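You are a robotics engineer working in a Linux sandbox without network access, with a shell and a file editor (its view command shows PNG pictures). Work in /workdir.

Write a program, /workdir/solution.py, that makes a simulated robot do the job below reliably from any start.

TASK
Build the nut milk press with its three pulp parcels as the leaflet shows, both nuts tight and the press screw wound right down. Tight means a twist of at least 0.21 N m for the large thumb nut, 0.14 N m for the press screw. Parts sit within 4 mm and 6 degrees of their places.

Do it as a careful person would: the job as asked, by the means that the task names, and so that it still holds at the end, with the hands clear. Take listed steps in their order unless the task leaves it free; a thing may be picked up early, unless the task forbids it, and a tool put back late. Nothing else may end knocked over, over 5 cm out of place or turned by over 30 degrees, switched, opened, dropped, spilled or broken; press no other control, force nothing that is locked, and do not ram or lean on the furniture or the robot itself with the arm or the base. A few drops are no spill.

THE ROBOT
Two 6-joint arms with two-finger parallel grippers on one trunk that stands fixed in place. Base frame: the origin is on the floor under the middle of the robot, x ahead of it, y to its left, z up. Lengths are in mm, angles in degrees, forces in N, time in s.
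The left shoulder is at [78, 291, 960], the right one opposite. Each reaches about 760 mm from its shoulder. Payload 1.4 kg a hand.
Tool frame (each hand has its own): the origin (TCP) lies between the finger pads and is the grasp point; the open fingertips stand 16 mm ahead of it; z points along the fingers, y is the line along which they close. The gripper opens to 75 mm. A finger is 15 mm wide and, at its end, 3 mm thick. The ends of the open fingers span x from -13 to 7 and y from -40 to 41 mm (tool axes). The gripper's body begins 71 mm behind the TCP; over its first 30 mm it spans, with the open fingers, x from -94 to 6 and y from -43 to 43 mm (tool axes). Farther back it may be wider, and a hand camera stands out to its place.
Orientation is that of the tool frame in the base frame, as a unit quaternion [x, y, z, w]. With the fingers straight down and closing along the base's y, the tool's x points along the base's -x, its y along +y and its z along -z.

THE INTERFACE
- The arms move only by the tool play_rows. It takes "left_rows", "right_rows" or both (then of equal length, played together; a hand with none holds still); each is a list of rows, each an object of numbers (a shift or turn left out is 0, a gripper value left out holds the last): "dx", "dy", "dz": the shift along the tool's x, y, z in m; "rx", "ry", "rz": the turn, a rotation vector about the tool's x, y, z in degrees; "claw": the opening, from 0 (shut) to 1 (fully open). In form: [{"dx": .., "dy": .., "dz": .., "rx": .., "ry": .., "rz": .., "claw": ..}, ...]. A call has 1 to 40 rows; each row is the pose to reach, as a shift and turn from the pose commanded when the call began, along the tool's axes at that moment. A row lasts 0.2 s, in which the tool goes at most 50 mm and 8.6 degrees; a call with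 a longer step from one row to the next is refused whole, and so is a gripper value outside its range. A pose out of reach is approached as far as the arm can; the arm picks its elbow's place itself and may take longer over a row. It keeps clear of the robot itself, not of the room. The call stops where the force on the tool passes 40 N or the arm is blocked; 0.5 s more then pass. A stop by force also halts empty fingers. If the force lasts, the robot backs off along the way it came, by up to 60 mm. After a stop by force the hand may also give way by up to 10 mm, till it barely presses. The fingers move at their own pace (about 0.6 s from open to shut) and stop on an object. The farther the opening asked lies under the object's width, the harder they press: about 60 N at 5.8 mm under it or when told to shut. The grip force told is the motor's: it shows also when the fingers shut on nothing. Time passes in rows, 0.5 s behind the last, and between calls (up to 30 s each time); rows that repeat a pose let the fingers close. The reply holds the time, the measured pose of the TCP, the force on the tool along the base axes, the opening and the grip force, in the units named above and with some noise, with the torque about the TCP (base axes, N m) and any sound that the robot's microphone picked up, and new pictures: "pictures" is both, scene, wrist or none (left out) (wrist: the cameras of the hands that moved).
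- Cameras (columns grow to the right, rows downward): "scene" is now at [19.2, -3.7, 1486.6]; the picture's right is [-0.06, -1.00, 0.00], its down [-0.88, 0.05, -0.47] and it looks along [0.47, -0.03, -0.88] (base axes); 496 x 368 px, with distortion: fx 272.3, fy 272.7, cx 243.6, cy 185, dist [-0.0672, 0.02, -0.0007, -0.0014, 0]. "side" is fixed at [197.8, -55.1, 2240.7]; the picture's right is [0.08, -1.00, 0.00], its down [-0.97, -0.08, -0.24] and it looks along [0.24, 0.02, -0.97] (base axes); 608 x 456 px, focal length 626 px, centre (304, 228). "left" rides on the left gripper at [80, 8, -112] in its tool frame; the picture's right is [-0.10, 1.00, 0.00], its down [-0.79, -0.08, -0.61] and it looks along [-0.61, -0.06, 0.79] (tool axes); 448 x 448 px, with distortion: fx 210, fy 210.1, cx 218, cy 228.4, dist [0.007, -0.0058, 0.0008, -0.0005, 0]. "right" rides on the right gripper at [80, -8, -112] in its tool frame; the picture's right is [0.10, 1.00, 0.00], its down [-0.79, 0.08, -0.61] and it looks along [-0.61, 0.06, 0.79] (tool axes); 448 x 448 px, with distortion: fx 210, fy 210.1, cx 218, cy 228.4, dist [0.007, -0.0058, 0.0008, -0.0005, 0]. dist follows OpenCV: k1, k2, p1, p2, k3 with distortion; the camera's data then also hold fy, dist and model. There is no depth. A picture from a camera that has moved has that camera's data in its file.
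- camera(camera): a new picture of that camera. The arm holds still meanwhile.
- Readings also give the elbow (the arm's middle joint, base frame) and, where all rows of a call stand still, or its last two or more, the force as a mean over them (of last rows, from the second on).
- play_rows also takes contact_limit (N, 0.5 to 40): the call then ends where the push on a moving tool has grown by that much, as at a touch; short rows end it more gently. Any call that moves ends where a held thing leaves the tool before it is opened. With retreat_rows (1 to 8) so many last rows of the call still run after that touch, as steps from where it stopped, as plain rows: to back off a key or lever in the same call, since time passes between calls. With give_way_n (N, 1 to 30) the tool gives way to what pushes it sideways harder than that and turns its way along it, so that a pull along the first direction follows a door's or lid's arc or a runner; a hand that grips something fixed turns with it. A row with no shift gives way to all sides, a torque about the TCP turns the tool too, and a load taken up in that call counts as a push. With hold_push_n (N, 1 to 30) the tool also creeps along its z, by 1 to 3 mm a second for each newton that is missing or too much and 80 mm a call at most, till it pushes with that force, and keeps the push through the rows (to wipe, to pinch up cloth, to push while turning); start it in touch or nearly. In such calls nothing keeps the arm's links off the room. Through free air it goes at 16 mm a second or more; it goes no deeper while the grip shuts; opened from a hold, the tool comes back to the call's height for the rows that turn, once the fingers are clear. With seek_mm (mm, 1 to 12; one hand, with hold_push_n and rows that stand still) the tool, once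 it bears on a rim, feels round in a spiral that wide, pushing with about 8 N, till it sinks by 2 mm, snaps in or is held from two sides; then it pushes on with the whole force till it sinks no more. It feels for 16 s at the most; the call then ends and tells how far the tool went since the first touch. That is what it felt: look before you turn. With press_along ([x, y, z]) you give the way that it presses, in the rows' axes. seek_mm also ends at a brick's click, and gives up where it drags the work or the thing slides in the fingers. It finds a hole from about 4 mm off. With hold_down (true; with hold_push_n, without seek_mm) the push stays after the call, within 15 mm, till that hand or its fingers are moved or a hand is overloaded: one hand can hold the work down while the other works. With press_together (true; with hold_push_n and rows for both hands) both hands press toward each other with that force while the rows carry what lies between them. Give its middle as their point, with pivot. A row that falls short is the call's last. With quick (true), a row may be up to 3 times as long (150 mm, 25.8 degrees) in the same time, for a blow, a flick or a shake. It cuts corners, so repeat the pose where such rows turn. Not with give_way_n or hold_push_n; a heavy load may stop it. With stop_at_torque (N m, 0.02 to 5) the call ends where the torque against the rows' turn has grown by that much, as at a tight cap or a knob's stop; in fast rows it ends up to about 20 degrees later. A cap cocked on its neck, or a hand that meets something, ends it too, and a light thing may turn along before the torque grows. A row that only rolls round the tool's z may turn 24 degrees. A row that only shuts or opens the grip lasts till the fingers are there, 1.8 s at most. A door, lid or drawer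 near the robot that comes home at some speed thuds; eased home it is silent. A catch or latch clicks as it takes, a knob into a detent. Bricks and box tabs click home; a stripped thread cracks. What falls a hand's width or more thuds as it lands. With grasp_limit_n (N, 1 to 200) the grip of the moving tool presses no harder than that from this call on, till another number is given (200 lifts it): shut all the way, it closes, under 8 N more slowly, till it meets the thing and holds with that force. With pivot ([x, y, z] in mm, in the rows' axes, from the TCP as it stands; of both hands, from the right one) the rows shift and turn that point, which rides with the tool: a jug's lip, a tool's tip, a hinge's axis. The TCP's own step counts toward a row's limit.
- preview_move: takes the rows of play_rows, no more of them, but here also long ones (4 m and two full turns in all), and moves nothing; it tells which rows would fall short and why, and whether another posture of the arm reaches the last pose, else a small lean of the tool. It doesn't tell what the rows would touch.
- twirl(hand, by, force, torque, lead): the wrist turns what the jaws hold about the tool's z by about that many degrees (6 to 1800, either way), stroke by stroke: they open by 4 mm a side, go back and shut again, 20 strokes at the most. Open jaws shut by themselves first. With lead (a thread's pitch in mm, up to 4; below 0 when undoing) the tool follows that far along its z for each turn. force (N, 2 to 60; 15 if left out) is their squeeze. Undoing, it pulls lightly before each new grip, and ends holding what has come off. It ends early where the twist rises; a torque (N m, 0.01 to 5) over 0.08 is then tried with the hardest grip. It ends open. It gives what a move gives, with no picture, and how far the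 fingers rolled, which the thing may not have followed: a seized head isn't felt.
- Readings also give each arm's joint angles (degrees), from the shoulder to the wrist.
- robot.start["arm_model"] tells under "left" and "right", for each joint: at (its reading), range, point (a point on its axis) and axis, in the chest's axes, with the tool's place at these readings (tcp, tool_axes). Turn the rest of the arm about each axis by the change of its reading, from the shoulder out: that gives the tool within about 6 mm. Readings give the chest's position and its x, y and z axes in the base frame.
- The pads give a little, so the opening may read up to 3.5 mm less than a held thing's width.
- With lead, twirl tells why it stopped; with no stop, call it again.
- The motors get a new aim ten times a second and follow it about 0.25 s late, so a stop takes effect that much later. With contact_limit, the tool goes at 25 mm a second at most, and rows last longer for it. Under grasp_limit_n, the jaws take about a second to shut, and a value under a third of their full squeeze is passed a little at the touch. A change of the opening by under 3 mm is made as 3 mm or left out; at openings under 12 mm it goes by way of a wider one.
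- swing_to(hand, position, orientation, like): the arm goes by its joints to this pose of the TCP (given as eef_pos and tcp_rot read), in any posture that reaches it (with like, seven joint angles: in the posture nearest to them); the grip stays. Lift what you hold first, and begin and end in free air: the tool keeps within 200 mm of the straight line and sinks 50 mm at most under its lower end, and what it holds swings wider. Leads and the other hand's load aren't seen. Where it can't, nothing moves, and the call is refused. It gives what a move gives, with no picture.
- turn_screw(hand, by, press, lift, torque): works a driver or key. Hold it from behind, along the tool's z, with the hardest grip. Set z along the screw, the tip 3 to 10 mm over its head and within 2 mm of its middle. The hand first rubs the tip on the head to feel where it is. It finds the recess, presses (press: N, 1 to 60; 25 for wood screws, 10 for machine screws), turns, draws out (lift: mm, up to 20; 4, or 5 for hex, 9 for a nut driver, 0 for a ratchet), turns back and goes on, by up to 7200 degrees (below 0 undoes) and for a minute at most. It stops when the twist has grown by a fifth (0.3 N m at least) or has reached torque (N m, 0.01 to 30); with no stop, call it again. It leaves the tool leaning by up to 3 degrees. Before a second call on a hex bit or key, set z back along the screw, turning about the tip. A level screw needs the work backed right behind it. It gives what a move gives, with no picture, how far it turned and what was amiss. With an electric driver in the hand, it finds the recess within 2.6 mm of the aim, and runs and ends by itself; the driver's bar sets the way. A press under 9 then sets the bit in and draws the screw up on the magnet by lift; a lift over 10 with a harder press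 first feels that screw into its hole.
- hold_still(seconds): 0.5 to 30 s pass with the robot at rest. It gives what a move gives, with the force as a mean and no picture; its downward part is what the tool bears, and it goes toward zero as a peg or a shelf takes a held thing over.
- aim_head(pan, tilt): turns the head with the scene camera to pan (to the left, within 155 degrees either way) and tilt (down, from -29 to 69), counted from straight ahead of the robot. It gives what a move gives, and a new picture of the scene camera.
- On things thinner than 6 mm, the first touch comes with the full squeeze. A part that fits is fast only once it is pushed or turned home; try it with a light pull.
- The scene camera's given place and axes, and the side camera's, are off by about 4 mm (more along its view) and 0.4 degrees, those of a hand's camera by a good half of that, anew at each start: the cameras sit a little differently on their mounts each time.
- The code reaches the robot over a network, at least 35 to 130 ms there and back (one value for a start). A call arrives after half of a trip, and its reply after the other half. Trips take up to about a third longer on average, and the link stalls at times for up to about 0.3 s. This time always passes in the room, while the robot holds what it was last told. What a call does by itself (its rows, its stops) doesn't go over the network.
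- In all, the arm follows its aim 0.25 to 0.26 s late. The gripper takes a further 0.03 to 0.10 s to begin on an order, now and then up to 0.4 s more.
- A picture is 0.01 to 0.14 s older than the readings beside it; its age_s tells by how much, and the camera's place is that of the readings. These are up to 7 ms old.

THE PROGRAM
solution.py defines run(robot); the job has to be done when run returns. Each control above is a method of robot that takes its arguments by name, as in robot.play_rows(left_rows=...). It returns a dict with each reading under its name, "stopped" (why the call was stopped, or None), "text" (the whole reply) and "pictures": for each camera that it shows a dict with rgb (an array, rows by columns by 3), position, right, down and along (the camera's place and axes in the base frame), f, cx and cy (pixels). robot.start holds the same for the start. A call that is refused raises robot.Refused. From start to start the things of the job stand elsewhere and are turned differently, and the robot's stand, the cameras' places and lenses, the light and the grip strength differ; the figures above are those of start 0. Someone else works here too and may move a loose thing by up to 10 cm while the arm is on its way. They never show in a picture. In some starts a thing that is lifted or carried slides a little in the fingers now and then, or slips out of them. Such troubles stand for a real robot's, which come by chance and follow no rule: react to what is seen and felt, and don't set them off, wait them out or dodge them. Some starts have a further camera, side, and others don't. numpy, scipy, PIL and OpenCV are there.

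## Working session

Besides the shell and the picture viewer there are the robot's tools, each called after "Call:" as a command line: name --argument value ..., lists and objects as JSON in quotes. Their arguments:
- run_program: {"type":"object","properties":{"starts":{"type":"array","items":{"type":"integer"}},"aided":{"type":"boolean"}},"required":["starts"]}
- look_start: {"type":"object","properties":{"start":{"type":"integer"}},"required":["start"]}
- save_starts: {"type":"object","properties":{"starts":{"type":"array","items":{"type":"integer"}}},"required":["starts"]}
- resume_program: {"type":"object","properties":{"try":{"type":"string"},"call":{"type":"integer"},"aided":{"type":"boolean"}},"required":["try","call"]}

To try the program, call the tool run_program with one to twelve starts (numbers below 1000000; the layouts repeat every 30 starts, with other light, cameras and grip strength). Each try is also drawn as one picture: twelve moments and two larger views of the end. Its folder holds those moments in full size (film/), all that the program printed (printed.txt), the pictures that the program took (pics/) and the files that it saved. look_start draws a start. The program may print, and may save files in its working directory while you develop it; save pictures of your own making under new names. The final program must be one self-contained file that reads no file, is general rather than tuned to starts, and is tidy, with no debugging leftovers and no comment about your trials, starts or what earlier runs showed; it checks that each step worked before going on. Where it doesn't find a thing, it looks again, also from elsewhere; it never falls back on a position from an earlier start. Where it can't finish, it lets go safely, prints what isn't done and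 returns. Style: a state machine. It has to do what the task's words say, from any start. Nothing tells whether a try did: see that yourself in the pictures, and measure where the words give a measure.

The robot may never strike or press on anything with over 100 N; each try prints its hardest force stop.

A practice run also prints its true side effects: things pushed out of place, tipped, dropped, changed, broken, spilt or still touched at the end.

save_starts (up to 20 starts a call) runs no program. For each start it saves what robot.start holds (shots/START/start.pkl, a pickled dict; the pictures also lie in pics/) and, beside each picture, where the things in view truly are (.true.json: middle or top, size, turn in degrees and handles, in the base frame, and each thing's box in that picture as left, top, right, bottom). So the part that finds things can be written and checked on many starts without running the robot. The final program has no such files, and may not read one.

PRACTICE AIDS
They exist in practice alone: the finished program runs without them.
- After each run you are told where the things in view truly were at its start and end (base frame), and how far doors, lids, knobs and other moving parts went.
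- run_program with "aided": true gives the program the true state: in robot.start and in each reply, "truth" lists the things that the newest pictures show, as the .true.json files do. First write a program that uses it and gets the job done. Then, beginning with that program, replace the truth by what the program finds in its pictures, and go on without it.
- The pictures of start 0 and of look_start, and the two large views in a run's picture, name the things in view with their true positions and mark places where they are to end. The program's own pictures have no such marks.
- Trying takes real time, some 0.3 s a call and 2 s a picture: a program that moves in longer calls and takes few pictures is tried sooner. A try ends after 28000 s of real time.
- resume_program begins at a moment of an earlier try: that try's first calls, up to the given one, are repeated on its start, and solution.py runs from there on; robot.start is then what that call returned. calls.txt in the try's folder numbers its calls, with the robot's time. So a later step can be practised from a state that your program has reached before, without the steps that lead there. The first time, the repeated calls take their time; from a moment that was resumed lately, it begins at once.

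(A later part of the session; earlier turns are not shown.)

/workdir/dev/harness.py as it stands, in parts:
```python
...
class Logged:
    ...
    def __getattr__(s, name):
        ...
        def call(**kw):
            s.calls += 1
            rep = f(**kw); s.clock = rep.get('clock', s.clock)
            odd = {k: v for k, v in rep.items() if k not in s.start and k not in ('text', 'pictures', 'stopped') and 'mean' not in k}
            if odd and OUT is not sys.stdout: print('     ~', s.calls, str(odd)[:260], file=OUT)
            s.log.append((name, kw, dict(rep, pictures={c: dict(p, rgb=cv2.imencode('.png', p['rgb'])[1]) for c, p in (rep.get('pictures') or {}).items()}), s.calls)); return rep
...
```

Call:
run_program --starts '[46,40,31,34,36]'

```text
start 46: the program ran to its end; ended at 402 s after 257 calls; force stops 0; side effects: none; picture: runs/018_start46/film.png
truly, at the start (base frame, mm): press base middle [502.0, 147.0, 846.0], turned -81.0 degrees; catch cup middle [225.0, 426.0, 758.0], turned 33.0 degrees; brass sieve middle [239.0, 100.0, 752.0], turned 106.0 degrees; drip pan middle [540.0, -84.0, 748.0], turned 5.0 degrees; short drain rack middle [664.0, -196.0, 745.0], turned 86.0 degrees; pulp parcel middle [314.0, -22.0, 748.0], turned 26.0 degrees; long press rack middle [382.0, 410.0, 744.0], turned -92.0 degrees; pulp parcel middle [391.0, -167.0, 748.0], turned 0.0 degrees; long press rack middle [487.0, 445.0, 744.0], turned 102.0 degrees; pulp parcel middle [332.0, -296.0, 748.0], turned -10.0 degrees; pressing board middle [599.0, 514.0, 748.0], turned -98.0 degrees; red thrust block middle [233.0, 221.0, 748.0], turned -31.0 degrees; green cross bar middle [298.0, 429.0, 747.0], turned -90.0 degrees; steel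 collar middle [335.0, 99.0, 744.0], turned -69.0 degrees; steel collar middle [234.0, -208.0, 744.0], turned -158.0 degrees; large thumb nut middle [261.0, -108.0, 747.0], turned -108.0 degrees
truly, at the end (base frame, mm): press base middle [349.0, 368.0, 846.0], turned -83.0 degrees; catch cup middle [218.0, 427.0, 758.0], turned 35.0 degrees; brass sieve middle [239.0, 100.0, 752.0], turned 106.0 degrees; drip pan middle [540.0, -84.0, 748.0], turned 5.0 degrees; short drain rack middle [664.0, -196.0, 745.0], turned 86.0 degrees; pulp parcel middle [314.0, -22.0, 748.0], turned 26.0 degrees; long press rack middle [312.0, 589.0, 744.0], turned -123.0 degrees; pulp parcel middle [391.0, -167.0, 748.0], turned 0.0 degrees; long press rack middle [428.0, 627.0, 744.0], turned 93.0 degrees; pulp parcel middle [332.0, -296.0, 748.0], turned -10.0 degrees; pressing board middle [599.0, 514.0, 748.0], turned -98.0 degrees; red thrust block middle [233.0, 221.0, 748.0], turned -31.0 degrees; green cross bar middle [376.0, 371.0, 925.0], turned -83.0 degrees; steel collar middle [365.0, 467.0, 936.0], turned 43.0 degrees; steel collar middle [234.0, -208.0, 744.0], turned -158.0 degrees; large thumb nut middle [261.0, -108.0, 747.0], turned -108.0 degrees
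<205> Trouble: the collar does not sit
<222> Trouble: the jaws missed the collar
<239> Trouble: the jaws missed the collar
<257> Trouble: the jaws missed the collar
END 1

start 40: the program ran to its end; ended at 398 s after 239 calls; force stops 0; side effects: none; picture: runs/018_start40/film.png
truly, at the start (base frame, mm): press base middle [556.0, 159.0, 846.0], turned 177.0 degrees; catch cup middle [329.0, 276.0, 758.0], turned -160.0 degrees; brass sieve middle [303.0, -302.0, 752.0], turned 57.0 degrees; drip pan middle [603.0, -38.0, 748.0], turned -10.0 degrees; short drain rack middle [674.0, -253.0, 745.0], turned -159.0 degrees; pulp parcel middle [384.0, -23.0, 748.0], turned 10.0 degrees; long press rack middle [430.0, 425.0, 744.0], turned -88.0 degrees; pulp parcel middle [426.0, -124.0, 748.0], turned -3.0 degrees; long press rack middle [521.0, 427.0, 744.0], turned -90.0 degrees; pulp parcel middle [441.0, -200.0, 748.0], turned 2.0 degrees; pressing board middle [647.0, 464.0, 748.0], turned -118.0 degrees; red thrust block middle [289.0, 19.0, 748.0], turned -60.0 degrees; green cross bar middle [334.0, 489.0, 747.0], turned -102.0 degrees; steel collar middle [292.0, 108.0, 744.0], turned -47.0 degrees; steel collar middle [346.0, 72.0, 744.0], turned -177.0 degrees; large thumb nut middle [337.0, -102.0, 747.0], turned -69.0 degrees
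truly, at the end (base frame, mm): press base middle [432.0, 385.0, 846.0], turned 108.0 degrees; catch cup middle [329.0, 276.0, 758.0], turned -160.0 degrees; brass sieve middle [303.0, -302.0, 752.0], turned 57.0 degrees; drip pan middle [599.0, -51.0, 748.0], turned -1.0 degrees; short drain rack middle [674.0, -253.0, 745.0], turned -159.0 degrees; pulp parcel middle [384.0, -23.0, 748.0], turned 10.0 degrees; long press rack middle [370.0, 612.0, 744.0], turned -96.0 degrees; pulp parcel middle [426.0, -124.0, 748.0], turned -3.0 degrees; long press rack middle [525.0, 638.0, 744.0], turned -100.0 degrees; pulp parcel middle [441.0, -200.0, 748.0], turned 2.0 degrees; pressing board middle [649.0, 465.0, 748.0], turned -117.0 degrees; red thrust block middle [289.0, 19.0, 748.0], turned -60.0 degrees; green cross bar middle [405.0, 377.0, 925.0], turned 108.0 degrees; steel collar middle [436.0, 285.0, 936.0], turned 1.0 degrees; steel collar middle [346.0, 72.0, 744.0], turned -177.0 degrees; large thumb nut middle [337.0, -102.0, 747.0], turned -69.0 degrees
<223> Trouble: no grasp for setting the collar in
<229> Trouble: no grasp for setting the collar in
<234> Trouble: no grasp for setting the collar in
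<239> Trouble: no grasp for setting the collar in
END 2

start 31: the program ran to its end; ended at 1400 s after 807 calls; force stops 0; side effects: none; picture: runs/018_start31/film.png
truly, at the start (base frame, mm): press base middle [503.0, 109.0, 846.0], turned -92.0 degrees; catch cup middle [275.0, 219.0, 758.0], turned -18.0 degrees; brass sieve middle [289.0, -84.0, 752.0], turned 2.0 degrees; drip pan middle [670.0, -200.0, 748.0], turned 82.0 degrees; short drain rack middle [530.0, -329.0, 745.0], turned 177.0 degrees; pulp parcel middle [413.0, -77.0, 748.0], turned -16.0 degrees; long press rack middle [425.0, 381.0, 744.0], turned -88.0 degrees; pulp parcel middle [485.0, -210.0, 748.0], turned 27.0 degrees; long press rack middle [509.0, 370.0, 744.0], turned -94.0 degrees; pulp parcel middle [357.0, -358.0, 748.0], turned 157.0 degrees; pressing board middle [617.0, 390.0, 748.0], turned -105.0 degrees; red thrust block middle [651.0, 165.0, 748.0], turned -169.0 degrees; green cross bar middle [351.0, 387.0, 747.0], turned -85.0 degrees; steel collar middle [317.0, 37.0, 744.0], turned 44.0 degrees; steel collar middle [269.0, 57.0, 744.0], turned -28.0 degrees; large thumb nut middle [381.0, -197.0, 747.0], turned -89.0 degrees
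truly, at the end (base frame, mm): press base middle [375.0, 372.0, 846.0], turned -74.0 degrees; catch cup middle [275.0, 219.0, 758.0], turned -18.0 degrees; brass sieve middle [289.0, -84.0, 752.0], turned 2.0 degrees; drip pan middle [670.0, -200.0, 748.0], turned 82.0 degrees; short drain rack middle [530.0, -329.0, 745.0], turned 177.0 degrees; pulp parcel middle [413.0, -77.0, 748.0], turned -16.0 degrees; long press rack middle [330.0, 598.0, 744.0], turned -107.0 degrees; pulp parcel middle [485.0, -210.0, 748.0], turned 27.0 degrees; long press rack middle [446.0, 591.0, 744.0], turned -140.0 degrees; pulp parcel middle [357.0, -358.0, 748.0], turned 157.0 degrees; pressing board middle [629.0, 484.0, 748.0], turned -121.0 degrees; red thrust block middle [651.0, 165.0, 748.0], turned -169.0 degrees; green cross bar middle [401.0, 379.0, 925.0], turned 106.0 degrees; steel collar middle [375.0, 472.0, 936.0], turned 88.0 degrees; steel collar middle [427.0, 286.0, 936.0], turned -40.0 degrees; large thumb nut middle [376.0, 473.0, 947.0], turned 103.0 degrees
END 6

start 34: the program ran to its end; ended at 1511 s after 879 calls; force stops 0; side effects: none; picture: runs/018_start34/film.png
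truly, at the start (base frame, mm): press base middle [493.0, 151.0, 846.0], turned -93.0 degrees; catch cup middle [344.0, 125.0, 758.0], turned 2.0 degrees; brass sieve middle [294.0, 27.0, 752.0], turned -146.0 degrees; drip pan middle [580.0, -71.0, 748.0], turned -86.0 degrees; short drain rack middle [683.0, -238.0, 745.0], turned 138.0 degrees; pulp parcel middle [432.0, -36.0, 748.0], turned -10.0 degrees; long press rack middle [419.0, 421.0, 744.0], turned -90.0 degrees; pulp parcel middle [426.0, -115.0, 748.0], turned 3.0 degrees; long press rack middle [531.0, 446.0, 744.0], turned -91.0 degrees; pulp parcel middle [399.0, -291.0, 748.0], turned 9.0 degrees; pressing board middle [664.0, 486.0, 748.0], turned -114.0 degrees; red thrust block middle [281.0, 291.0, 748.0], turned 112.0 degrees; green cross bar middle [345.0, 474.0, 747.0], turned -96.0 degrees; steel collar middle [352.0, 252.0, 744.0], turned 135.0 degrees; steel collar middle [534.0, -217.0, 744.0], turned -104.0 degrees; large thumb nut middle [443.0, -198.0, 747.0], turned -113.0 degrees
truly, at the end (base frame, mm): press base middle [386.0, 376.0, 846.0], turned -72.0 degrees; catch cup middle [344.0, 125.0, 758.0], turned 2.0 degrees; brass sieve middle [294.0, 27.0, 752.0], turned -146.0 degrees; drip pan middle [580.0, -71.0, 748.0], turned -86.0 degrees; short drain rack middle [683.0, -238.0, 745.0], turned 138.0 degrees; pulp parcel middle [432.0, -36.0, 748.0], turned -10.0 degrees; long press rack middle [356.0, 588.0, 744.0], turned -124.0 degrees; pulp parcel middle [426.0, -115.0, 748.0], turned 3.0 degrees; long press rack middle [469.0, 608.0, 744.0], turned -135.0 degrees; pulp parcel middle [399.0, -291.0, 748.0], turned 9.0 degrees; pressing board middle [664.0, 486.0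, 748.0], turned -114.0 degrees; red thrust block middle [281.0, 291.0, 748.0], turned 112.0 degrees; green cross bar middle [412.0, 385.0, 925.0], turned 108.0 degrees; steel collar middle [383.0, 477.0, 936.0], turned -171.0 degrees; steel collar middle [442.0, 292.0, 936.0], turned 27.0 degrees; large thumb nut middle [442.0, 292.0, 947.0], turned 76.0 degrees
<298> Trouble: the collar does not sit
END 6

start 36: the program ran to its end; ended at 751 s after 405 calls; force stops 0; side effects: press cup on the floor; picture: runs/018_start36/film.png
truly, at the start (base frame, mm): press base middle [556.0, 98.0, 846.0], turned -88.0 degrees; catch cup middle [329.0, 297.0, 758.0], turned -70.0 degrees; brass sieve middle [354.0, -8.0, 752.0], turned 90.0 degrees; drip pan middle [669.0, -138.0, 748.0], turned -81.0 degrees; short drain rack middle [743.0, -302.0, 745.0], turned -70.0 degrees; pulp parcel middle [485.0, -85.0, 748.0], turned -4.0 degrees; long press rack middle [467.0, 439.0, 744.0], turned -88.0 degrees; pulp parcel middle [501.0, -160.0, 748.0], turned 2.0 degrees; long press rack middle [581.0, 397.0, 744.0], turned -90.0 degrees; pulp parcel middle [493.0, -322.0, 748.0], turned 139.0 degrees; pressing board middle [661.0, 404.0, 748.0], turned -90.0 degrees; red thrust block middle [319.0, 418.0, 748.0], turned -125.0 degrees; green cross bar middle [398.0, 375.0, 747.0], turned -90.0 degrees; steel collar middle [414.0, 29.0, 744.0], turned -98.0 degrees; steel collar middle [487.0, -237.0, 744.0], turned -153.0 degrees; large thumb nut middle [337.0, -159.0, 747.0], turned -20.0 degrees
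truly, at the end (base frame, mm): press base middle [396.0, 322.0, 846.0], turned -94.0 degrees; catch cup middle [-302.0, 383.0, 18.0], turned -152.0 degrees; brass sieve middle [349.0, -23.0, 752.0], turned 90.0 degrees; drip pan middle [669.0, -138.0, 748.0], turned -81.0 degrees; short drain rack middle [743.0, -302.0, 745.0], turned -70.0 degrees; pulp parcel middle [485.0, -85.0, 748.0], turned -4.0 degrees; long press rack middle [419.0, 558.0, 744.0], turned -113.0 degrees; pulp parcel middle [501.0, -160.0, 748.0], turned 2.0 degrees; long press rack middle [525.0, 569.0, 744.0], turned -128.0 degrees; pulp parcel middle [493.0, -322.0, 748.0], turned 139.0 degrees; pressing board middle [661.0, 404.0, 748.0], turned -90.0 degrees; red thrust block middle [311.0, 466.0, 748.0], turned -137.0 degrees; green cross bar middle [423.0, 320.0, 925.0], turned -94.0 degrees; steel collar middle [430.0, 417.0, 936.0], turned -102.0 degrees; steel collar middle [356.0, 54.0, 744.0], turned 179.0 degrees; large thumb nut middle [337.0, -159.0, 747.0], turned -20.0 degrees
<149> Trouble: the bar has been moved
<331> Trouble: no way for the right arm
<357> Trouble: out of the right arm's reach
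<381> Trouble: out of the right arm's reach
<405> Trouble: out of the right arm's reach
END 2
```

```bash
cd /workdir; awk '/fit step 0/{p=1} p' runs/018_start31/trace.txt | grep -vE "align|trim|confirm|at grasp|fetch|shift|put|lifted|closed" | cut -c1-190 | head -90
```

```text
[10] fit step 0 call 150 t 269 real 354
     ~ 151 {"left joints allow a turn about the tool's z of": [30.0, -210.0]}
     ~ 152 {"left joints allow a turn about the tool's z of": [30.0, -210.0]}
     ~ 153 {'taken': ''}
     ~ 154 {"left joints allow a turn about the tool's z of": [30.0, -210.0]}
     ~ 155 {"left joints allow a turn about the tool's z of": [30.0, -210.0]}
     ~ 156 {'taken': ''}
   hover 0.85 0.81 [ 1.1  0.9  1.8 -0.   0.1 -0.3]
     ~ 157 {"left joints allow a turn about the tool's z of": [30.0, -210.0]}
     ~ 158 {"left joints allow a turn about the tool's z of": [30.0, -210.0]}
     ~ 159 {"left joints allow a turn about the tool's z of": [30.0, -210.0]}
     ~ 160 {"left joints allow a turn about the tool's z of": [30.0, -210.0]}
     ~ 161 {"left joints allow a turn about the tool's z of": [30.0, -210.0]}
     ~ 162 {'taken': ''}
   hover 0.85 0.79 [ 0.5  0.6  1.8 -0.   0.3 -0.1]
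     ~ 163 {"left joints allow a turn about the tool's z of": [30.0, -210.0]}
     ~ 164 {"left joints allow a turn about the tool's z of": [30.0, -210.0]}
     ~ 165 {"left joints allow a turn about the tool's z of": [30.0, -210.0]}
     ~ 166 {"left joints allow a turn about the tool's z of": [30.0, -210.0]}
     ~ 167 {"left joints allow a turn about the tool's z of": [30.0, -210.0]}
     ~ 168 {"left joints allow a turn about the tool's z of": [30.0, -210.0]}
     ~ 169 {"left joints allow a turn about the tool's z of": [30.0, -210.0]}
     ~ 170 {"left joints allow a turn about the tool's z of": [30.0, -210.0]}
     ~ 171 {"left joints allow a turn about the tool's z of": [30.0, -210.0]}
   lowered [  0.3  -0.7 -14.5  -2.9   0.8   0.1] proud -11.96
     ~ 172 {"left joints allow a turn about the tool's z of": [30.0, -210.0]}
   down [ 1.1 -0.3  1.8  0.5 -0.6 -0.1]
     ~ 173 {"left joints allow a turn about the tool's z of": [30.0, -210.0]}
     ~ 174 {'taken': ''}
   seen 0.85 [ 0.3 -0.6  1.7  0.5 -0.7 -0. ]
     ~ 175 {"left joints allow a turn about the tool's z of": [30.0, -210.0]}
     ~ 176 {"left joints allow a turn about the tool's z of": [30.0, -210.0]}
     ~ 177 {"left joints allow a turn about the tool's z of": [30.0, -210.0]}
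     ~ 178 {"left joints allow a turn about the tool's z of": [30.0, -210.0]}
     ~ 179 {"left joints allow a turn about the tool's z of": [30.0, -210.0]}
[11] check step 0 call 179 t 303 real 410
     ~ 180 {"left joints allow a turn about the tool's z of": [30.0, -210.0]}
     ~ 181 {'taken': ''}
   left 0.84 [-0.4 -0.7  0.6] 0.84
   level 0.84 [-0.3 -0.7  0.2] 0.02
[12] advance step 0 call 181 t 304 real 413
   take tilt 0 0 0 [321.2  41.1] -45.00
     ~ 182 {"left joints allow a turn about the tool's z of": [120.0, -120.0]}
     ~ 183 {'taken': ''}
     ~ 184 {"left joints allow a turn about the tool's z of": [120.0, -120.0]}
     ~ 185 {"left joints allow a turn about the tool's z of": [120.0, -120.0]}
     ~ 186 {"left joints allow a turn about the tool's z of": [120.0, -120.0]}
     ~ 187 {"left joints allow a turn about the tool's z of": [120.0, -120.0]}
     ~ 188 {"left joints allow a turn about the tool's z of": [120.0, -120.0]}
     ~ 189 {"left joints allow a turn about the tool's z of": [120.0, -120.0]}
     ~ 190 {"left joints allow a turn about the tool's z of": [120.0, -120.0]}
     ~ 191 {"left joints allow a turn about the tool's z of": [120.0, -120.0]}
     ~ 192 {"left joints allow a turn about the tool's z of": [120.0, -120.0]}
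     ~ 193 {'taken': ''}
[14] fit step 1 call 193 t 322 real 431
     ~ 194 {"left joints allow a turn about the tool's z of": [90.0, -150.0]}
     ~ 195 {"left joints allow a turn about the tool's z of": [90.0, -150.0]}
     ~ 196 {'taken': ''}
     ~ 197 {"left joints allow a turn about the tool's z of": [90.0, -150.0]}
     ~ 198 {"left joints allow a turn about the tool's z of": [90.0, -150.0]}
     ~ 199 {'taken': ''}
   hover 0.82 0.83 [-0.5  0.1  3.6 -0.1  0.7 -0.1]
     ~ 200 {"left joints allow a turn about the tool's z of": [90.0, -150.0]}
     ~ 201 {"left joints allow a turn about the tool's z of": [90.0, -150.0]}
     ~ 202 {'taken': ''}
   hover 0.81 0.83 [-0.1  0.   3.7 -0.   0.6 -0.1]
     ~ 203 {"left joints allow a turn about the tool's z of": [90.0, -150.0]}
   lowered [ -1.   -0.4 -10.8  -1.1   2.9  -0.1] proud -10.20
     ~ 204 {"left joints allow a turn about the tool's z of": [90.0, -150.0]}
   down [-0.6 -0.3  1.1  0.2  0.  -0.1]
     ~ 205 {"left joints allow a turn about the tool's z of": [90.0, -150.0]}
     ~ 206 {'taken': ''}
   seen 0.76 [-1.4 -0.3  1.3  0.2 -0.3 -0.1]
     ~ 207 {"left joints allow a turn about the tool's z of": [90.0, -150.0]}
     ~ 208 {"left joints allow a turn about the tool's z of": [90.0, -150.0]}
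     ~ 209 {"left joints allow a turn about the tool's z of": [90.0, -150.0]}
     ~ 210 {"left joints allow a turn about the tool's z of": [90.0, -150.0]}
     ~ 211 {"left joints allow a turn about the tool's z of": [90.0, -150.0]}
[15] check step 1 call 211 t 344 real 463
     ~ 212 {"left joints allow a turn about the tool's z of": [90.0, -150.0]}
     ~ 213 {'taken': ''}
   left 0.85 [-0.4 -1.8  2.4] 1.06
   level 0.85 [-0.2 -0.8  0.1] 0
[16] advance step 1 call 213 t 345 real 466
   take tilt 0 0 0 [273.4  60.3] -45.00
     ~ 214 {"left joints allow a turn about the tool's z of": [80.0, -120.0]}
     ~ 215 {'taken': ''}
     ~ 216 {"left joints allow a turn about the tool's z of": [120.0, -120.0]}
     ~ 217 {"left joints allow a turn about the tool's z of": [120.0, -120.0]}
     ~ 218 {"left joints allow a turn about the tool's z of": [120.0, -120.0]}
```

```bash
cd /workdir && sed -i "s/and 'mean' not in k}/and 'mean' not in k and 'allow a' not in k and k != 'taken'}/" dev/harness.py && for f in runs/018*/trace.txt; do sed -i -e "/allow a turn.*\]}$/d" -e "/'taken'/d" $f; done; awk '/fit step 3/{p=1} p' runs/018_start31/trace.txt | grep -vE "align|trim|confirm|at grasp|fetch|shift|put|lifted|closed|hover|take" | sed -e 's/  */ /g' | cut -c1-150 | awk 'NR<36'; echo ...;  awk '/fit step 5/{p=1} p' runs/018_start31/trace.txt | grep -vE "align|trim|confirm|at grasp|fetch|shift|put|lifted|closed|hover|take|  seen" | sed -e 's/  */ /g' | cut -c1-150 
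```

```text
[23] fit step 3 call 285 t 448 real 582
[24] wind step 3 call 288 t 457 real 593
 lowered [ 0.2 -0.5 -3.5 1.2 1.2 0.3] proud -3.11
 landed call 300 0.84 [ 0.3 -0.8 9.1] 1.70 lag [-0.1 -0.2 -0. -0.1 -0.1 -0. ] F [1.5, 1.1, -0.4] [-0.04, 0.01, -0.01] 28.60 27.30
 stroke 0 call 301 0.84 [-0.3 -0.1 6.7] 1.24 lag [-0.5 -1.6 1.1 -1.3 -1.1 1.7] F [5.3, 2.6, 3.2] [0.12, -0.22, 0.08] 28.60 27.20
 seen call 303 0.79 [ 0.9 -0.4 6.1] 1.93 lag [-0.1 -0.2 -0.1 -0.2 0.2 -0.1] F [-1.3, -0.3, -1.8] [0.14, -0.27, -0.03] 28.60 27.10
 free call 309 0.83 [-2.2 -0.7 9.1] 3.84 lag [-0.1 -0.1 -0. -0.1 0.1 -0.1] F [1.9, 1.1, 1.4] [-0.01, 0.03, 0.0] 55.70 0.00
 stroke 1 call 315 0.83 [ 1.4 -0.5 8.9] 3.94 lag [-0.4 -1.8 1. -1.2 -1.1 1.2] F [6.9, 2.5, 2.0] [0.15, 0.04, 0.09] 28.80 15.50
 seen call 317 0.80 [2.7 0. 8. ] 3.68 lag [-0.1 -0.3 -0.1 -0.1 0.2 -0. ] F [0.3, -0.7, -0.3] [0.07, -0.06, 0.0] 28.80 15.30
 free call 323 0.83 [-2. -0.8 8.5] 3.93 lag [-0.1 -0.2 -0. -0. 0.2 0.1] F [0.7, 0.7, 0.9] [-0.01, 0.0, -0.02] 55.80 0.00
 stroke 2 call 329 0.83 [ 1.6 -0.5 8. ] 3.72 lag [-0.6 -1.6 0.9 -1. -1.1 1.2] F [4.6, 2.3, 3.0] [0.11, -0.14, 0.1] 28.80 14.70
 seen call 331 0.80 [ 2.8 -0.4 6.9] 3.90 lag [-0.1 -0.3 -0.1 -0.1 0.1 0.1] F [-1.1, 0.5, 1.7] [-0.03, -0.12, -0.01] 28.80 14.80
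 free call 337 0.81 [-1.8 -0.5 7.2] 3.76 lag [-0.1 -0.2 0. -0.2 0.1 0.1] F [-0.6, 1.7, 1.1] [0.0, 0.01, -0.02] 55.80 0.00
 stroke 3 call 342 0.81 [ 1.8 -0.6 7. ] 3.73 lag [-0.6 -1.7 0.9 -1.1 -1.2 1.3] F [4.7, 3.3, 1.8] [0.02, -0.04, 0.1] 29.00 8.80
 seen call 344 0.78 [ 2.4 -0.6 5.8] 3.47 lag [-0.1 -0.4 -0.1 -0.2 0.1 0.1] F [0.6, -0.9, 0.5] [0.03, -0.03, 0.01] 29.00 8.80
 free call 350 0.82 [-1.4 -0.3 6.5] 3.28 lag [-0.1 -0.2 -0. -0.1 0.1 0.1] F [2.5, 0.8, 0.6] [-0.01, 0.06, -0.03] 55.80 0.10
 stroke 4 call 356 0.82 [ 1. -1.5 6.1] 3.32 lag [-0.6 -1.5 0.9 -1. -1.1 1.5] F [5.3, 3.3, 3.2] [0.03, -0.13, 0.08] 28.80 14.20
 seen call 358 0.80 [ 2. -1. 4.7] 3.22 lag [-0.1 -0.3 -0.1 -0.2 0.1 0.1] F [0.0, -0.8, 0.4] [0.07, -0.09, -0.01] 28.80 14.10
 free call 364 0.83 [-1.2 -0.5 5.8] 3.27 lag [-0.1 -0.3 -0. -0.1 0.1 -0. ] F [1.9, 0.0, -0.5] [0.0, 0.01, -0.05] 55.80 0.10
 stroke 5 call 369 0.83 [ 1.1 -1.1 5.4] 3.23 lag [-0.6 -1.5 0.6 -0.8 -1.1 1.2] F [6.1, 2.9, 1.8] [0.12, -0.08, 0.08] 28.80 14.40
 seen call 371 0.83 [ 2. -0.7 4. ] 3.07 lag [-0.1 -0.4 -0. -0.2 0.1 -0. ] F [-0.9, 0.5, -0.2] [0.0, -0.17, -0.01] 28.80 14.50
 free call 377 0.83 [-0.6 -0.6 4.4] 2.27 lag [-0.1 -0.3 0. -0.1 0.1 0. ] F [1.6, 1.4, 1.0] [0.0, 0.04, 0.01] 55.80 0.00
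 stroke 6 call 381 0.83 [ 0.5 -0.4 4.3] 2.13 lag [-0.7 -1.6 0.6 -0.8 -1. 0.8] F [5.7, 3.8, 2.1] [-0.01, 0.11, 0.1] 28.80 14.80
 seen call 383 0.85 [ 1.5 -0.6 3.4] 1.79 lag [-0.1 -0.4 -0.1 -0.1 0.1 -0.1] F [1.1, 1.0, -0.2] [-0.01, 0.01, 0.0] 28.80 14.10
 free call 389 0.82 [-0.2 -0.2 3.2] 2.16 lag [-0.1 -0.3 0. -0.1 0.1 -0.1] F [2.2, 0.6, 0.8] [0.01, 0.0, 0.01] 55.80 0.10
 stroke 7 call 393 0.82 [ 0.3 -0.8 2.8] 2.15 lag [-0.7 -1.7 1. -1.1 -1. 1.2] F [5.8, 3.4, 1.6] [-0.01, -0.03, 0.08] 28.80 14.80
 seen call 395 0.85 [ 1. -0.5 2.4] 1.37 lag [-0.1 -0.4 -0. -0.2 0.2 -0.1] F [0.9, 0.6, 0.2] [0.05, -0.1, 0.04] 28.80 14.00
 free call 401 0.81 [-0.9 -0.3 3.4] 2.44 lag [-0.1 -0.3 0. -0.2 0.1 -0.1] F [1.3, 0.0, -0.1] [0.0, 0.0, 0.01] 55.80 0.10
 stroke 8 call 406 0.81 [ 0.9 -1. 3.3] 2.43 lag [-0.7 -1.9 1. -1.2 -1. 1. ] F [6.5, 4.2, 1.3] [0.04, -0.01, 0.06] 29.00 13.30
 seen call 408 0.84 [ 1.2 -0.7 2. ] 2.02 lag [-0.1 -0.4 -0.1 -0.2 0.1 -0.1] F [-1.8, -0.2, 0.5] [0.05, -0.02, -0.03] 29.00 13.30
 free call 414 0.80 [-0.9 -0.4 2.7] 2.38 lag [-0.1 -0.3 -0. -0.1 0.1 -0.1] F [1.1, 1.7, -0.5] [-0.03, -0.01, -0.01] 55.80 0.00
 stroke 9 call 422 0.80 [-0.3 -0.7 2.6] 2.28 lag [-0.5 -1.7 0.9 -1.1 -1.1 1.2] F [5.9, 2.9, 1.3] [0.07, -0.03, 0.07] 28.80 13.70
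 seen call 424 0.85 [ 1.1 -0.4 1.4] 1.82 lag [-0.1 -0.3 -0.1 -0.1 0.2 -0.1] F [-1.7, -1.3, 0.2] [0.05, -0.1, -0.01] 28.80 13.30
 free call 430 0.81 [ 0.1 -0.7 0.7] 1.58 lag [-0.1 -0.3 -0. -0.1 0.1 -0.1] F [1.1, -0.8, 0.7] [-0.03, 0.01, 0.03] 55.80 0.00
 stroke 10 call 435 0.81 [-0.3 -0.5 0.5] 1.07 lag [-0.6 -1.5 0.9 -1.1 -0.7 1. ] F [6.8, 2.5, 2.2] [0.08, 0.03, 0.08] 28.80 14.60
...
[32] fit step 5 call 687 t 1179 real 1343
[33] wind step 5 call 690 t 1187 real 1349
 lowered [-0.6 1.6 -4.7 1.6 0.4 -0.2] proud -4.05
 landed call 703 0.85 [-0.6 1.4 13.9] 1.67 lag [ 0. -0.3 0. -0.2 -0.1 -0.1] F [-1.0, -0.4, -0.7] [0.04, 0.03, 0.0] 46.70 26.20
 stroke 0 call 704 0.85 [ 1.4 -0.5 11.6] 2.05 lag [-0.4 -1.8 0.8 -1. -1. 1.2] F [5.8, 0.8, 2.0] [0.21, -0.18, 0.06] 46.70 26.50
 free call 712 0.84 [ 0.2 0.4 11. ] 0.90 lag [ 0.1 -0.3 0. -0.1 0.1 0. ] F [3.2, 1.4, 1.3] [-0.05, 0.05, -0.04] 68.80 0.00
 stroke 1 call 718 0.84 [-0.5 0.9 9.5] 0.81 lag [-0.5 -1.8 0.8 -1.1 -1.1 1.5] F [6.3, 0.9, 1.4] [0.16, -0.16, 0.09] 47.20 9.60
 free call 726 0.85 [0. 0.7 9.6] 1.04 lag [ 0.1 -0.3 0.1 -0.1 0. 0. ] F [0.7, 0.5, -0.7] [-0.04, 0.0, -0.01] 69.10 0.10
 stroke 2 call 730 0.85 [0.6 1.1 8.5] 1.44 lag [-0.5 -2. 0.9 -1.2 -1.5 1.2] F [6.1, 1.5, 0.5] [0.17, -0.13, 0.08] 47.20 11.00
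 free call 738 0.85 [0.3 0.5 8.1] 0.92 lag [ 0. -0.3 0.1 -0.1 0.2 0. ] F [1.1, 0.0, 0.2] [-0.03, 0.03, -0.01] 69.10 0.10
 stroke 3 call 743 0.85 [-1. 0.8 7.1] 0.64 lag [-0.4 -1.6 0.7 -1. -0.9 0.5] F [8.9, 1.7, 1.2] [0.08, 0.24, 0.12] 47.00 9.90
 free call 751 0.85 [-0. 0.5 6.7] 1.21 lag [ 0. -0.3 0. -0.1 0.1 0.1] F [-0.2, 0.4, -0.2] [-0.02, -0.01, 0.02] 69.10 0.00
 stroke 4 call 756 0.85 [0.4 1.4 5.8] 1.53 lag [-0.5 -1.8 0.9 -1.2 -1.2 1.2] F [6.5, 1.3, 1.8] [0.14, -0.06, 0.08] 47.20 11.50
 free call 764 0.85 [0.4 1.1 5.1] 0.79 lag [ 0. -0.2 0. -0. 0.1 -0.1] F [2.4, 0.7, 1.2] [-0.01, 0.02, -0.03] 69.10 0.10
 stroke 5 call 768 0.85 [0.5 0.4 3.8] 0.95 lag [-0.5 -1.9 1. -1.2 -1.4 1.7] F [5.1, 1.8, 1.7] [0.12, -0.2, 0.08] 47.20 11.00
 free call 776 0.85 [0.1 0.8 3.5] 1.07 lag [ 0. -0.2 -0.1 -0. 0.1 -0.1] F [-0.4, 0.4, -0.8] [0.04, 0.01, -0.03] 69.10 0.00
 stroke 6 call 780 0.85 [0.7 1. 2.7] 1.39 lag [-0.4 -1.9 1. -1.3 -1.4 1.5] F [4.3, 1.6, 0.8] [0.17, -0.24, 0.05] 47.40 11.20
 free call 788 0.84 [0.2 0.8 1.9] 0.90 lag [ 0. -0.2 0.1 -0.2 0.1 -0.1] F [1.0, -1.2, 0.2] [-0.04, 0.01, -0.05] 69.30 0.20
 ~ 793 {"left joints allow a turn about the tool's z of": [40.0, -200.0], 'stopped in row 27 (left hand)': 'the torque grew by the amount asked; the c
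 stop the left arm was stopped: stopped in row 27 (left hand): the torque grew by the amount asked; the commanded pose is now the measured one [ 5.1 1
 stroke 7 call 793 0.84 [1.1 1.7 0.5] 1.41 lag [0. 0. 0. 0. 0. 0.] F [-1.1, 0.4, 0.2] [0.0, 0.03, -0.15] 47.40 9.90
 tight 1.5 q5 76.7 call 798 0.83 [ 0.8 1.3 -0.1] 0.66 lag [ 0. -0.3 -0.1 -0. 0.2 1.3] F [-0.8, 1.1, 0.9] [-0.02, -0.02, -0.08] 46.70 37.00
 tight 2.5 q5 76.8 call 799 0.83 [ 0.7 1.2 -0.1] 0.66 lag [ 0. -0.2 -0.1 -0. 0.2 2.3] F [0.1, 0.4, 0.1] [-0.05, 0.03, 0.06] 46.70 36.30
 tight 3.0 q5 76.9 call 800 0.83 [ 0.7 1.2 -0.1] 0.66 lag [ 0. -0.3 -0.1 -0. 0.2 2.8] F [-0.9, 0.5, 0.5] [0.01, -0.01, 0.18] 46.70 36.50
 tight 3.0 q5 76.9 call 801 0.83 [ 0.7 1.2 -0.1] 0.67 lag [ 0. -0.2 -0.1 -0. 0.2 2.9] F [0.1, -0.5, 0.3] [-0.01, 0.02, 0.16] 46.70 36.20
 end call 807 0.85 [ 0.6 1.3 -0.5] 0.45 lag [ 0. -0.1 -0. 0.1 0. 0.4] F [-2.1, -0.6, -0.5] [0.0, -0.03, -0.03] 68.80 0.10
[34] advance step 5 call 807 t 1400 real 1571
```

```bash
cd /workdir && for s in 31 34; do echo == $s; awk '/fit step 3/{p=1} p' runs/018_start$s/trace.txt | grep -E "wind step|lowered|landed|stroke|tight|end call|~" | sed -e 's/  */ /g' | awk '/stroke/{printf "%s:%s ", $2, $8; next} {print}' | cut -c1-260; done; for s in 46 40 31 34 36; do echo == $s; grep -E "lowered|left |level|Trouble|fit step" runs/018_start$s/trace.txt | awk '/fit step 3/{exit} {print}' | sed -e 's/  */ /g' | cut -c1-70 | paste -sd'|' ; done
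```

```text
== 31
[24] wind step 3 call 288 t 457 real 593
 lowered [ 0.2 -0.5 -3.5 1.2 1.2 0.3] proud -3.11
 landed call 300 0.84 [ 0.3 -0.8 9.1] 1.70 lag [-0.1 -0.2 -0. -0.1 -0.1 -0. ] F [1.5, 1.1, -0.4] [-0.04, 0.01, -0.01] 28.60 27.30
0:6.7] 1:-0.5 2:-0.5 3:-0.6 4:-1.5 5:-1.1 6:-0.4 7:-0.8 8:-1. 9:2.6] 10:0.5]  ~ 447 {"left joints allow a turn about the tool's z of": [30.0, -210.0], 'stopped in row 29 (left hand)': 'the torque grew by the amount asked; the commanded pose is now the measured
11:-0.6  tight 1.5 q5 83.1 call 452 0.83 [-0.3 -0.7 -1. ] 1.03 lag [-0.1 -0.4 -0. -0.2 0.2 1.3] F [-1.6, 0.0, -1.1] [0.03, -0.02, 0.13] 28.60 33.00
 tight 2.5 q5 83.8 call 453 0.83 [-0.4 -0.9 -1. ] 0.99 lag [-0.1 -0.3 -0.1 -0.2 0.2 1.7] F [-1.4, -0.4, -1.0] [0.16, -0.28, 0.17] 28.60 32.90
 tight 3.0 q5 84.8 call 454 0.83 [-0.3 -0.9 -1. ] 0.83 lag [-0.1 -0.3 -0.1 -0.3 0.2 1.9] F [-1.2, -0.5, -1.1] [0.13, -0.37, 0.15] 28.60 33.50
 tight 3.0 q5 85.8 call 455 0.83 [-0.2 -0.8 -1. ] 0.69 lag [-0.1 -0.3 -0.1 -0.3 0.2 1.9] F [-1.3, 0.6, -1.4] [0.19, -0.32, 0.16] 28.50 33.40
 end call 461 0.86 [ 1.1 -0.1 2.3] 2.12 lag [-0.1 -0.1 0. 0.1 0. -0.1] F [0.5, 0.7, -0.5] [0.02, 0.0, 0.0] 55.50 0.10
[29] wind step 4 call 510 t 850 real 1022
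 lowered [-0.2 -0.2 -4.2 1.6 1.1 0.1] proud -3.74
 landed call 522 0.84 [-0.3 0. 8.3] 2.04 lag [ 0. -0.3 0.1 -0.2 -0.1 -0. ] F [0.3, 0.7, 0.3] [-0.04, 0.0, -0.05] 28.60 25.80
0:7. 1:4. 2:5. 3:3.3] 4:5.6] 5:3. 6:2.7] 7:-0.1] 8:0.7] 9:0.3] 10:-0.6] 11:-0.4]  end call 677 0.86 [0.6 0.7 1.3] 3.09 lag [-0. -0.3 0.3 -0.1 0. -0.1] F [0.1, 0.8, -0.8] [-0.01, -0.01, -0.04] 55.70 0.10
[33] wind step 5 call 690 t 1187 real 1349
 lowered [-0.6 1.6 -4.7 1.6 0.4 -0.2] proud -4.05
 landed call 703 0.85 [-0.6 1.4 13.9] 1.67 lag [ 0. -0.3 0. -0.2 -0.1 -0.1] F [-1.0, -0.4, -0.7] [0.04, 0.03, 0.0] 46.70 26.20
0:-0.5 1:9.5] 2:8.5] 3:7.1] 4:5.8] 5:3.8] 6:2.7]  ~ 793 {"left joints allow a turn about the tool's z of": [40.0, -200.0], 'stopped in row 27 (left hand)': 'the torque grew by the amount asked; the commanded pose is now the measured one'}
7:0.5]  tight 1.5 q5 76.7 call 798 0.83 [ 0.8 1.3 -0.1] 0.66 lag [ 0. -0.3 -0.1 -0. 0.2 1.3] F [-0.8, 1.1, 0.9] [-0.02, -0.02, -0.08] 46.70 37.00
 tight 2.5 q5 76.8 call 799 0.83 [ 0.7 1.2 -0.1] 0.66 lag [ 0. -0.2 -0.1 -0. 0.2 2.3] F [0.1, 0.4, 0.1] [-0.05, 0.03, 0.06] 46.70 36.30
 tight 3.0 q5 76.9 call 800 0.83 [ 0.7 1.2 -0.1] 0.66 lag [ 0. -0.3 -0.1 -0. 0.2 2.8] F [-0.9, 0.5, 0.5] [0.01, -0.01, 0.18] 46.70 36.50
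 tight 3.0 q5 76.9 call 801 0.83 [ 0.7 1.2 -0.1] 0.67 lag [ 0. -0.2 -0.1 -0. 0.2 2.9] F [0.1, -0.5, 0.3] [-0.01, 0.02, 0.16] 46.70 36.20
 end call 807 0.85 [ 0.6 1.3 -0.5] 0.45 lag [ 0. -0.1 -0. 0.1 0. 0.4] F [-2.1, -0.6, -0.5] [0.0, -0.03, -0.03] 68.80 0.10
== 34
[31] wind step 3 call 376 t 576 real 728
 lowered [ 0.2 0.3 -3.8 1.2 1.1 0.5] proud -3.35
 landed call 387 0.79 [ 0.1 -0.3 9.8] 1.51 lag [ 0.1 -0. -0.2 0.1 -0.1 -0. ] F [-1.3, -0.8, -1.8] [0.01, 0.03, 0.01] 28.80 28.10
0:7. 1:-2.1 2:-1.1 3:-1.9 4:-2.1 5:-1.6 6:-1.3 7:-1.4 8:-1.8 9:-1.5 10:-1.7 11:-1.6  end call 539 0.81 [ 0.3 -1.2 1.9] 4.95 lag [ 0.2 -0. -0.2 0.4 0. -0. ] F [0.5, -0.7, -0.6] [0.03, -0.05, 0.02] 56.40 0.10
[36] wind step 4 call 580 t 957 real 1127
 lowered [ 0.3 0.5 -3. 0.9 1.1 0.5] proud -2.63
 landed call 593 0.81 [ 0.1 0.4 10. ] 1.48 lag [ 0.2 -0.1 -0.1 -0. -0.1 -0. ] F [-0.2, -0.5, -0.9] [-0.01, 0.01, 0.01] 28.80 28.70
0:7. 1:-1.9 2:-1.3 3:-1.9 4:-1.1 5:-1.1 6:-2. 7:2.6] 8:1.4] 9:-2.3 10:1.7] 11:0.6]  end call 741 0.85 [0.7 0.4 1.7] 2.44 lag [ 0.1 -0.1 0.1 0.1 0. -0.1] F [1.4, 0.4, 1.2] [0.01, -0.05, -0.01] 55.80 0.20
[40] wind step 5 call 755 t 1285 real 1472
 lowered [-0.2 0.3 -5.4 1.2 0.5 -0.1] proud -4.84
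 landed call 764 0.81 [-0. 0.1 14.2] 1.16 lag [ 0.1 -0.4 -0.1 0. -0.1 -0. ] F [0.2, 0.5, -0.3] [-0.01, -0.04, 0.02] 46.80 30.20
0:11. 1:9.8] 2:7.6] 3:5.9] 4:4.7] 5:-1.1 6:1.8] 7:0.5]  ~ 865 {"left joints allow a turn about the tool's z of": [210.0, -30.0], 'stopped in row 3 (left hand)': 'the torque grew by the amount asked; the commanded pose is now the measured one'}
8:0.  tight 1.5 q5 -78.9 call 870 0.81 [ 0.8 0.4 -0.4] 1.20 lag [ 0.1 -0.3 -0.3 0.1 -0.1 1.4] F [4.3, 1.2, 1.3] [-0.04, -0.04, -0.28] 46.80 38.60
 tight 2.5 q5 -78.8 call 871 0.81 [ 0.8 0.5 -0.3] 1.20 lag [ 0.1 -0.3 -0.3 0.2 -0.1 2.4] F [3.5, 1.4, 0.5] [-0.03, -0.01, -0.09] 46.80 38.20
 tight 3.0 q5 -78.7 call 872 0.81 [ 0.8 0.3 -0.5] 1.16 lag [ 0.1 -0.3 -0.3 0.2 -0.1 2.9] F [4.3, 1.3, 1.3] [-0.02, 0.01, -0.02] 46.80 38.80
 tight 3.0 q5 -78.7 call 873 0.81 [ 0.8 0.3 -0.5] 1.16 lag [ 0.1 -0.3 -0.3 0.2 -0.1 3. ] F [4.4, 0.6, 2.0] [-0.05, 0.01, 0.04] 46.80 38.40
 end call 879 0.82 [0.2 0.2 0.4] 1.03 lag [ 0.1 -0.2 -0.2 0.3 0. 1.6] F [5.0, 2.2, 2.9] [0.05, 0.02, -0.05] 68.70 0.20
== 46
 shift bar left 31.87 tilt 0 0 0 [298.6 432.7] 90.17 [214. 616.] 90.00|[9] fit step 0 call 143 t 248 real 339| lowered [ -0.4 1. -10.8 2.8 -0.1 -0.1] proud -9.73| left 0.83 [ 0.6 -0.3 1.7] 1.42| level 0.82 [-0. -0.5 0.3] -0.18|[13] fit step 1 call 184 t 299 real 408| lowered [-0.4 0.5 -9.3 2.9 1.9 -0.1] proud -8.62| left 0.85 [-2.2 -0.2 -1.8] 5.16|Trouble: the collar does not sit|Trouble: the jaws missed the collar|Trouble: the jaws missed the collar|Trouble: the jaws missed the collar
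== 40
 shift bar left 30.91 tilt 0 0 0 [328. 497.] 79.07 [270. 630.] 90.00|[10] fit step 0 call 167 t 299 real 396| lowered [ 0.3 -0.8 -13.3 -2.7 0.4 0.1] proud -11.60| left 0.85 [ 0.2 -0.2 1.3] 1.71| level 0.84 [-0.1 0.2 0.4] -0.16|[14] fit step 1 call 200 t 345 real 457| lowered [-0.9 -0.2 -9.8 0.2 2. 0.2] proud -9.46| left 0.86 [-0.3 -0.5 -0.1] 3.01| level 0.86 [-0.1 -0.1 0. ] 0|Trouble: no grasp for setting the collar in|Trouble: no grasp for setting the collar in|Trouble: no grasp for setting the collar in|Trouble: no grasp for setting the collar in
== 31
 shift bar left 36.42 tilt 0 0 0 [354.2 391.5] 94.95 [284. 630.] 90.00|[10] fit step 0 call 150 t 269 real 354| lowered [ 0.3 -0.7 -14.5 -2.9 0.8 0.1] proud -11.96| left 0.84 [-0.4 -0.7 0.6] 0.84| level 0.84 [-0.3 -0.7 0.2] 0.02|[14] fit step 1 call 193 t 322 real 431| lowered [ -1. -0.4 -10.8 -1.1 2.9 -0.1] proud -10.20| left 0.85 [-0.4 -1.8 2.4] 1.06| level 0.85 [-0.2 -0.8 0.1] 0|[18] fit step 2 call 223 t 362 real 484| lowered [ -0.5 -0.5 -10.5 -1.9 1.8 -0.2] proud -9.96| left 0.85 [-1.5 -0.9 3. ] 1.89| level 0.85 [-0.1 -0.6 0.1] 0
== 34
 shift bar left 36.40 tilt 0 0 0 [348. 478.2] 84.12 [284. 630.] 90.00| shift collar left 8.45 tilt 0 0 0 [355.3 255.4] 0.00 [298. -56.] -60.|[11] fit step 0 call 171 t 295 real 390| lowered [ 0.1 -0.4 -12.4 -1.6 -0.2 0.1] proud -11.50| left 0.84 [ 0.2 -0.3 1. ] 1.13| level 0.84 [ 0.2 -0.5 0.3] 0.02|[15] fit step 1 call 213 t 348 real 459| lowered [ -1. 0.2 -11.3 0.4 2.6 0.2] proud -10.84| left 0.82 [ 0.1 -0.4 0.4] 0.80| level 0.82 [-0.1 -0.2 0. ] 0|[20] fit step 2 call 269 t 429 real 555| lowered [ -1. 0.1 -12.3 -0.4 2.2 0.8] proud -11.87| left 0.80 [-0.4 -1.3 3.6] 1.80|Trouble: the collar does not sit|[25] fit step 2 call 317 t 491 real 639| lowered [ -1. -0.2 -11.3 0.5 2.7 -0.2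] proud -10.78| left 0.77 [-0.3 -0.8 2.9] 2.23| level 0.77 [0.1 0.2 0.1] 0
== 36
 shift bar left 36.35 tilt 0 0 0 [396.2 378.5] 89.85 [326. 616.] 90.00| ~ 139 {"left joints allow a turn about the tool's z of": [120.0, -120|Trouble: the bar has been moved|[14] fit step 0 call 224 t 427 real 539| lowered [ 2.4 -0. 0.2 1.1 0.2 0.2] proud 0.91| lowered [ -0.3 0.9 -13. 2.8 0.7 0.1] proud -10.84| left 0.84 [-0.3 -0.4 1.3] 0.12| level 0.84 [-0.6 -0.4 0.5] 0.22|[18] fit step 1 call 280 t 496 real 628| lowered [ -0.7 -0.2 -10.8 -1.9 0.8 -0.1] proud -10.41| left 0.84 [-1.3 -1. 2.6] 0.96| level 0.84 [-0.5 -0.1 0.1] 0|Trouble: no way for the right arm|Trouble: out of the right arm's reach|Trouble: out of the right arm's reach|Trouble: out of the right arm's reach
```

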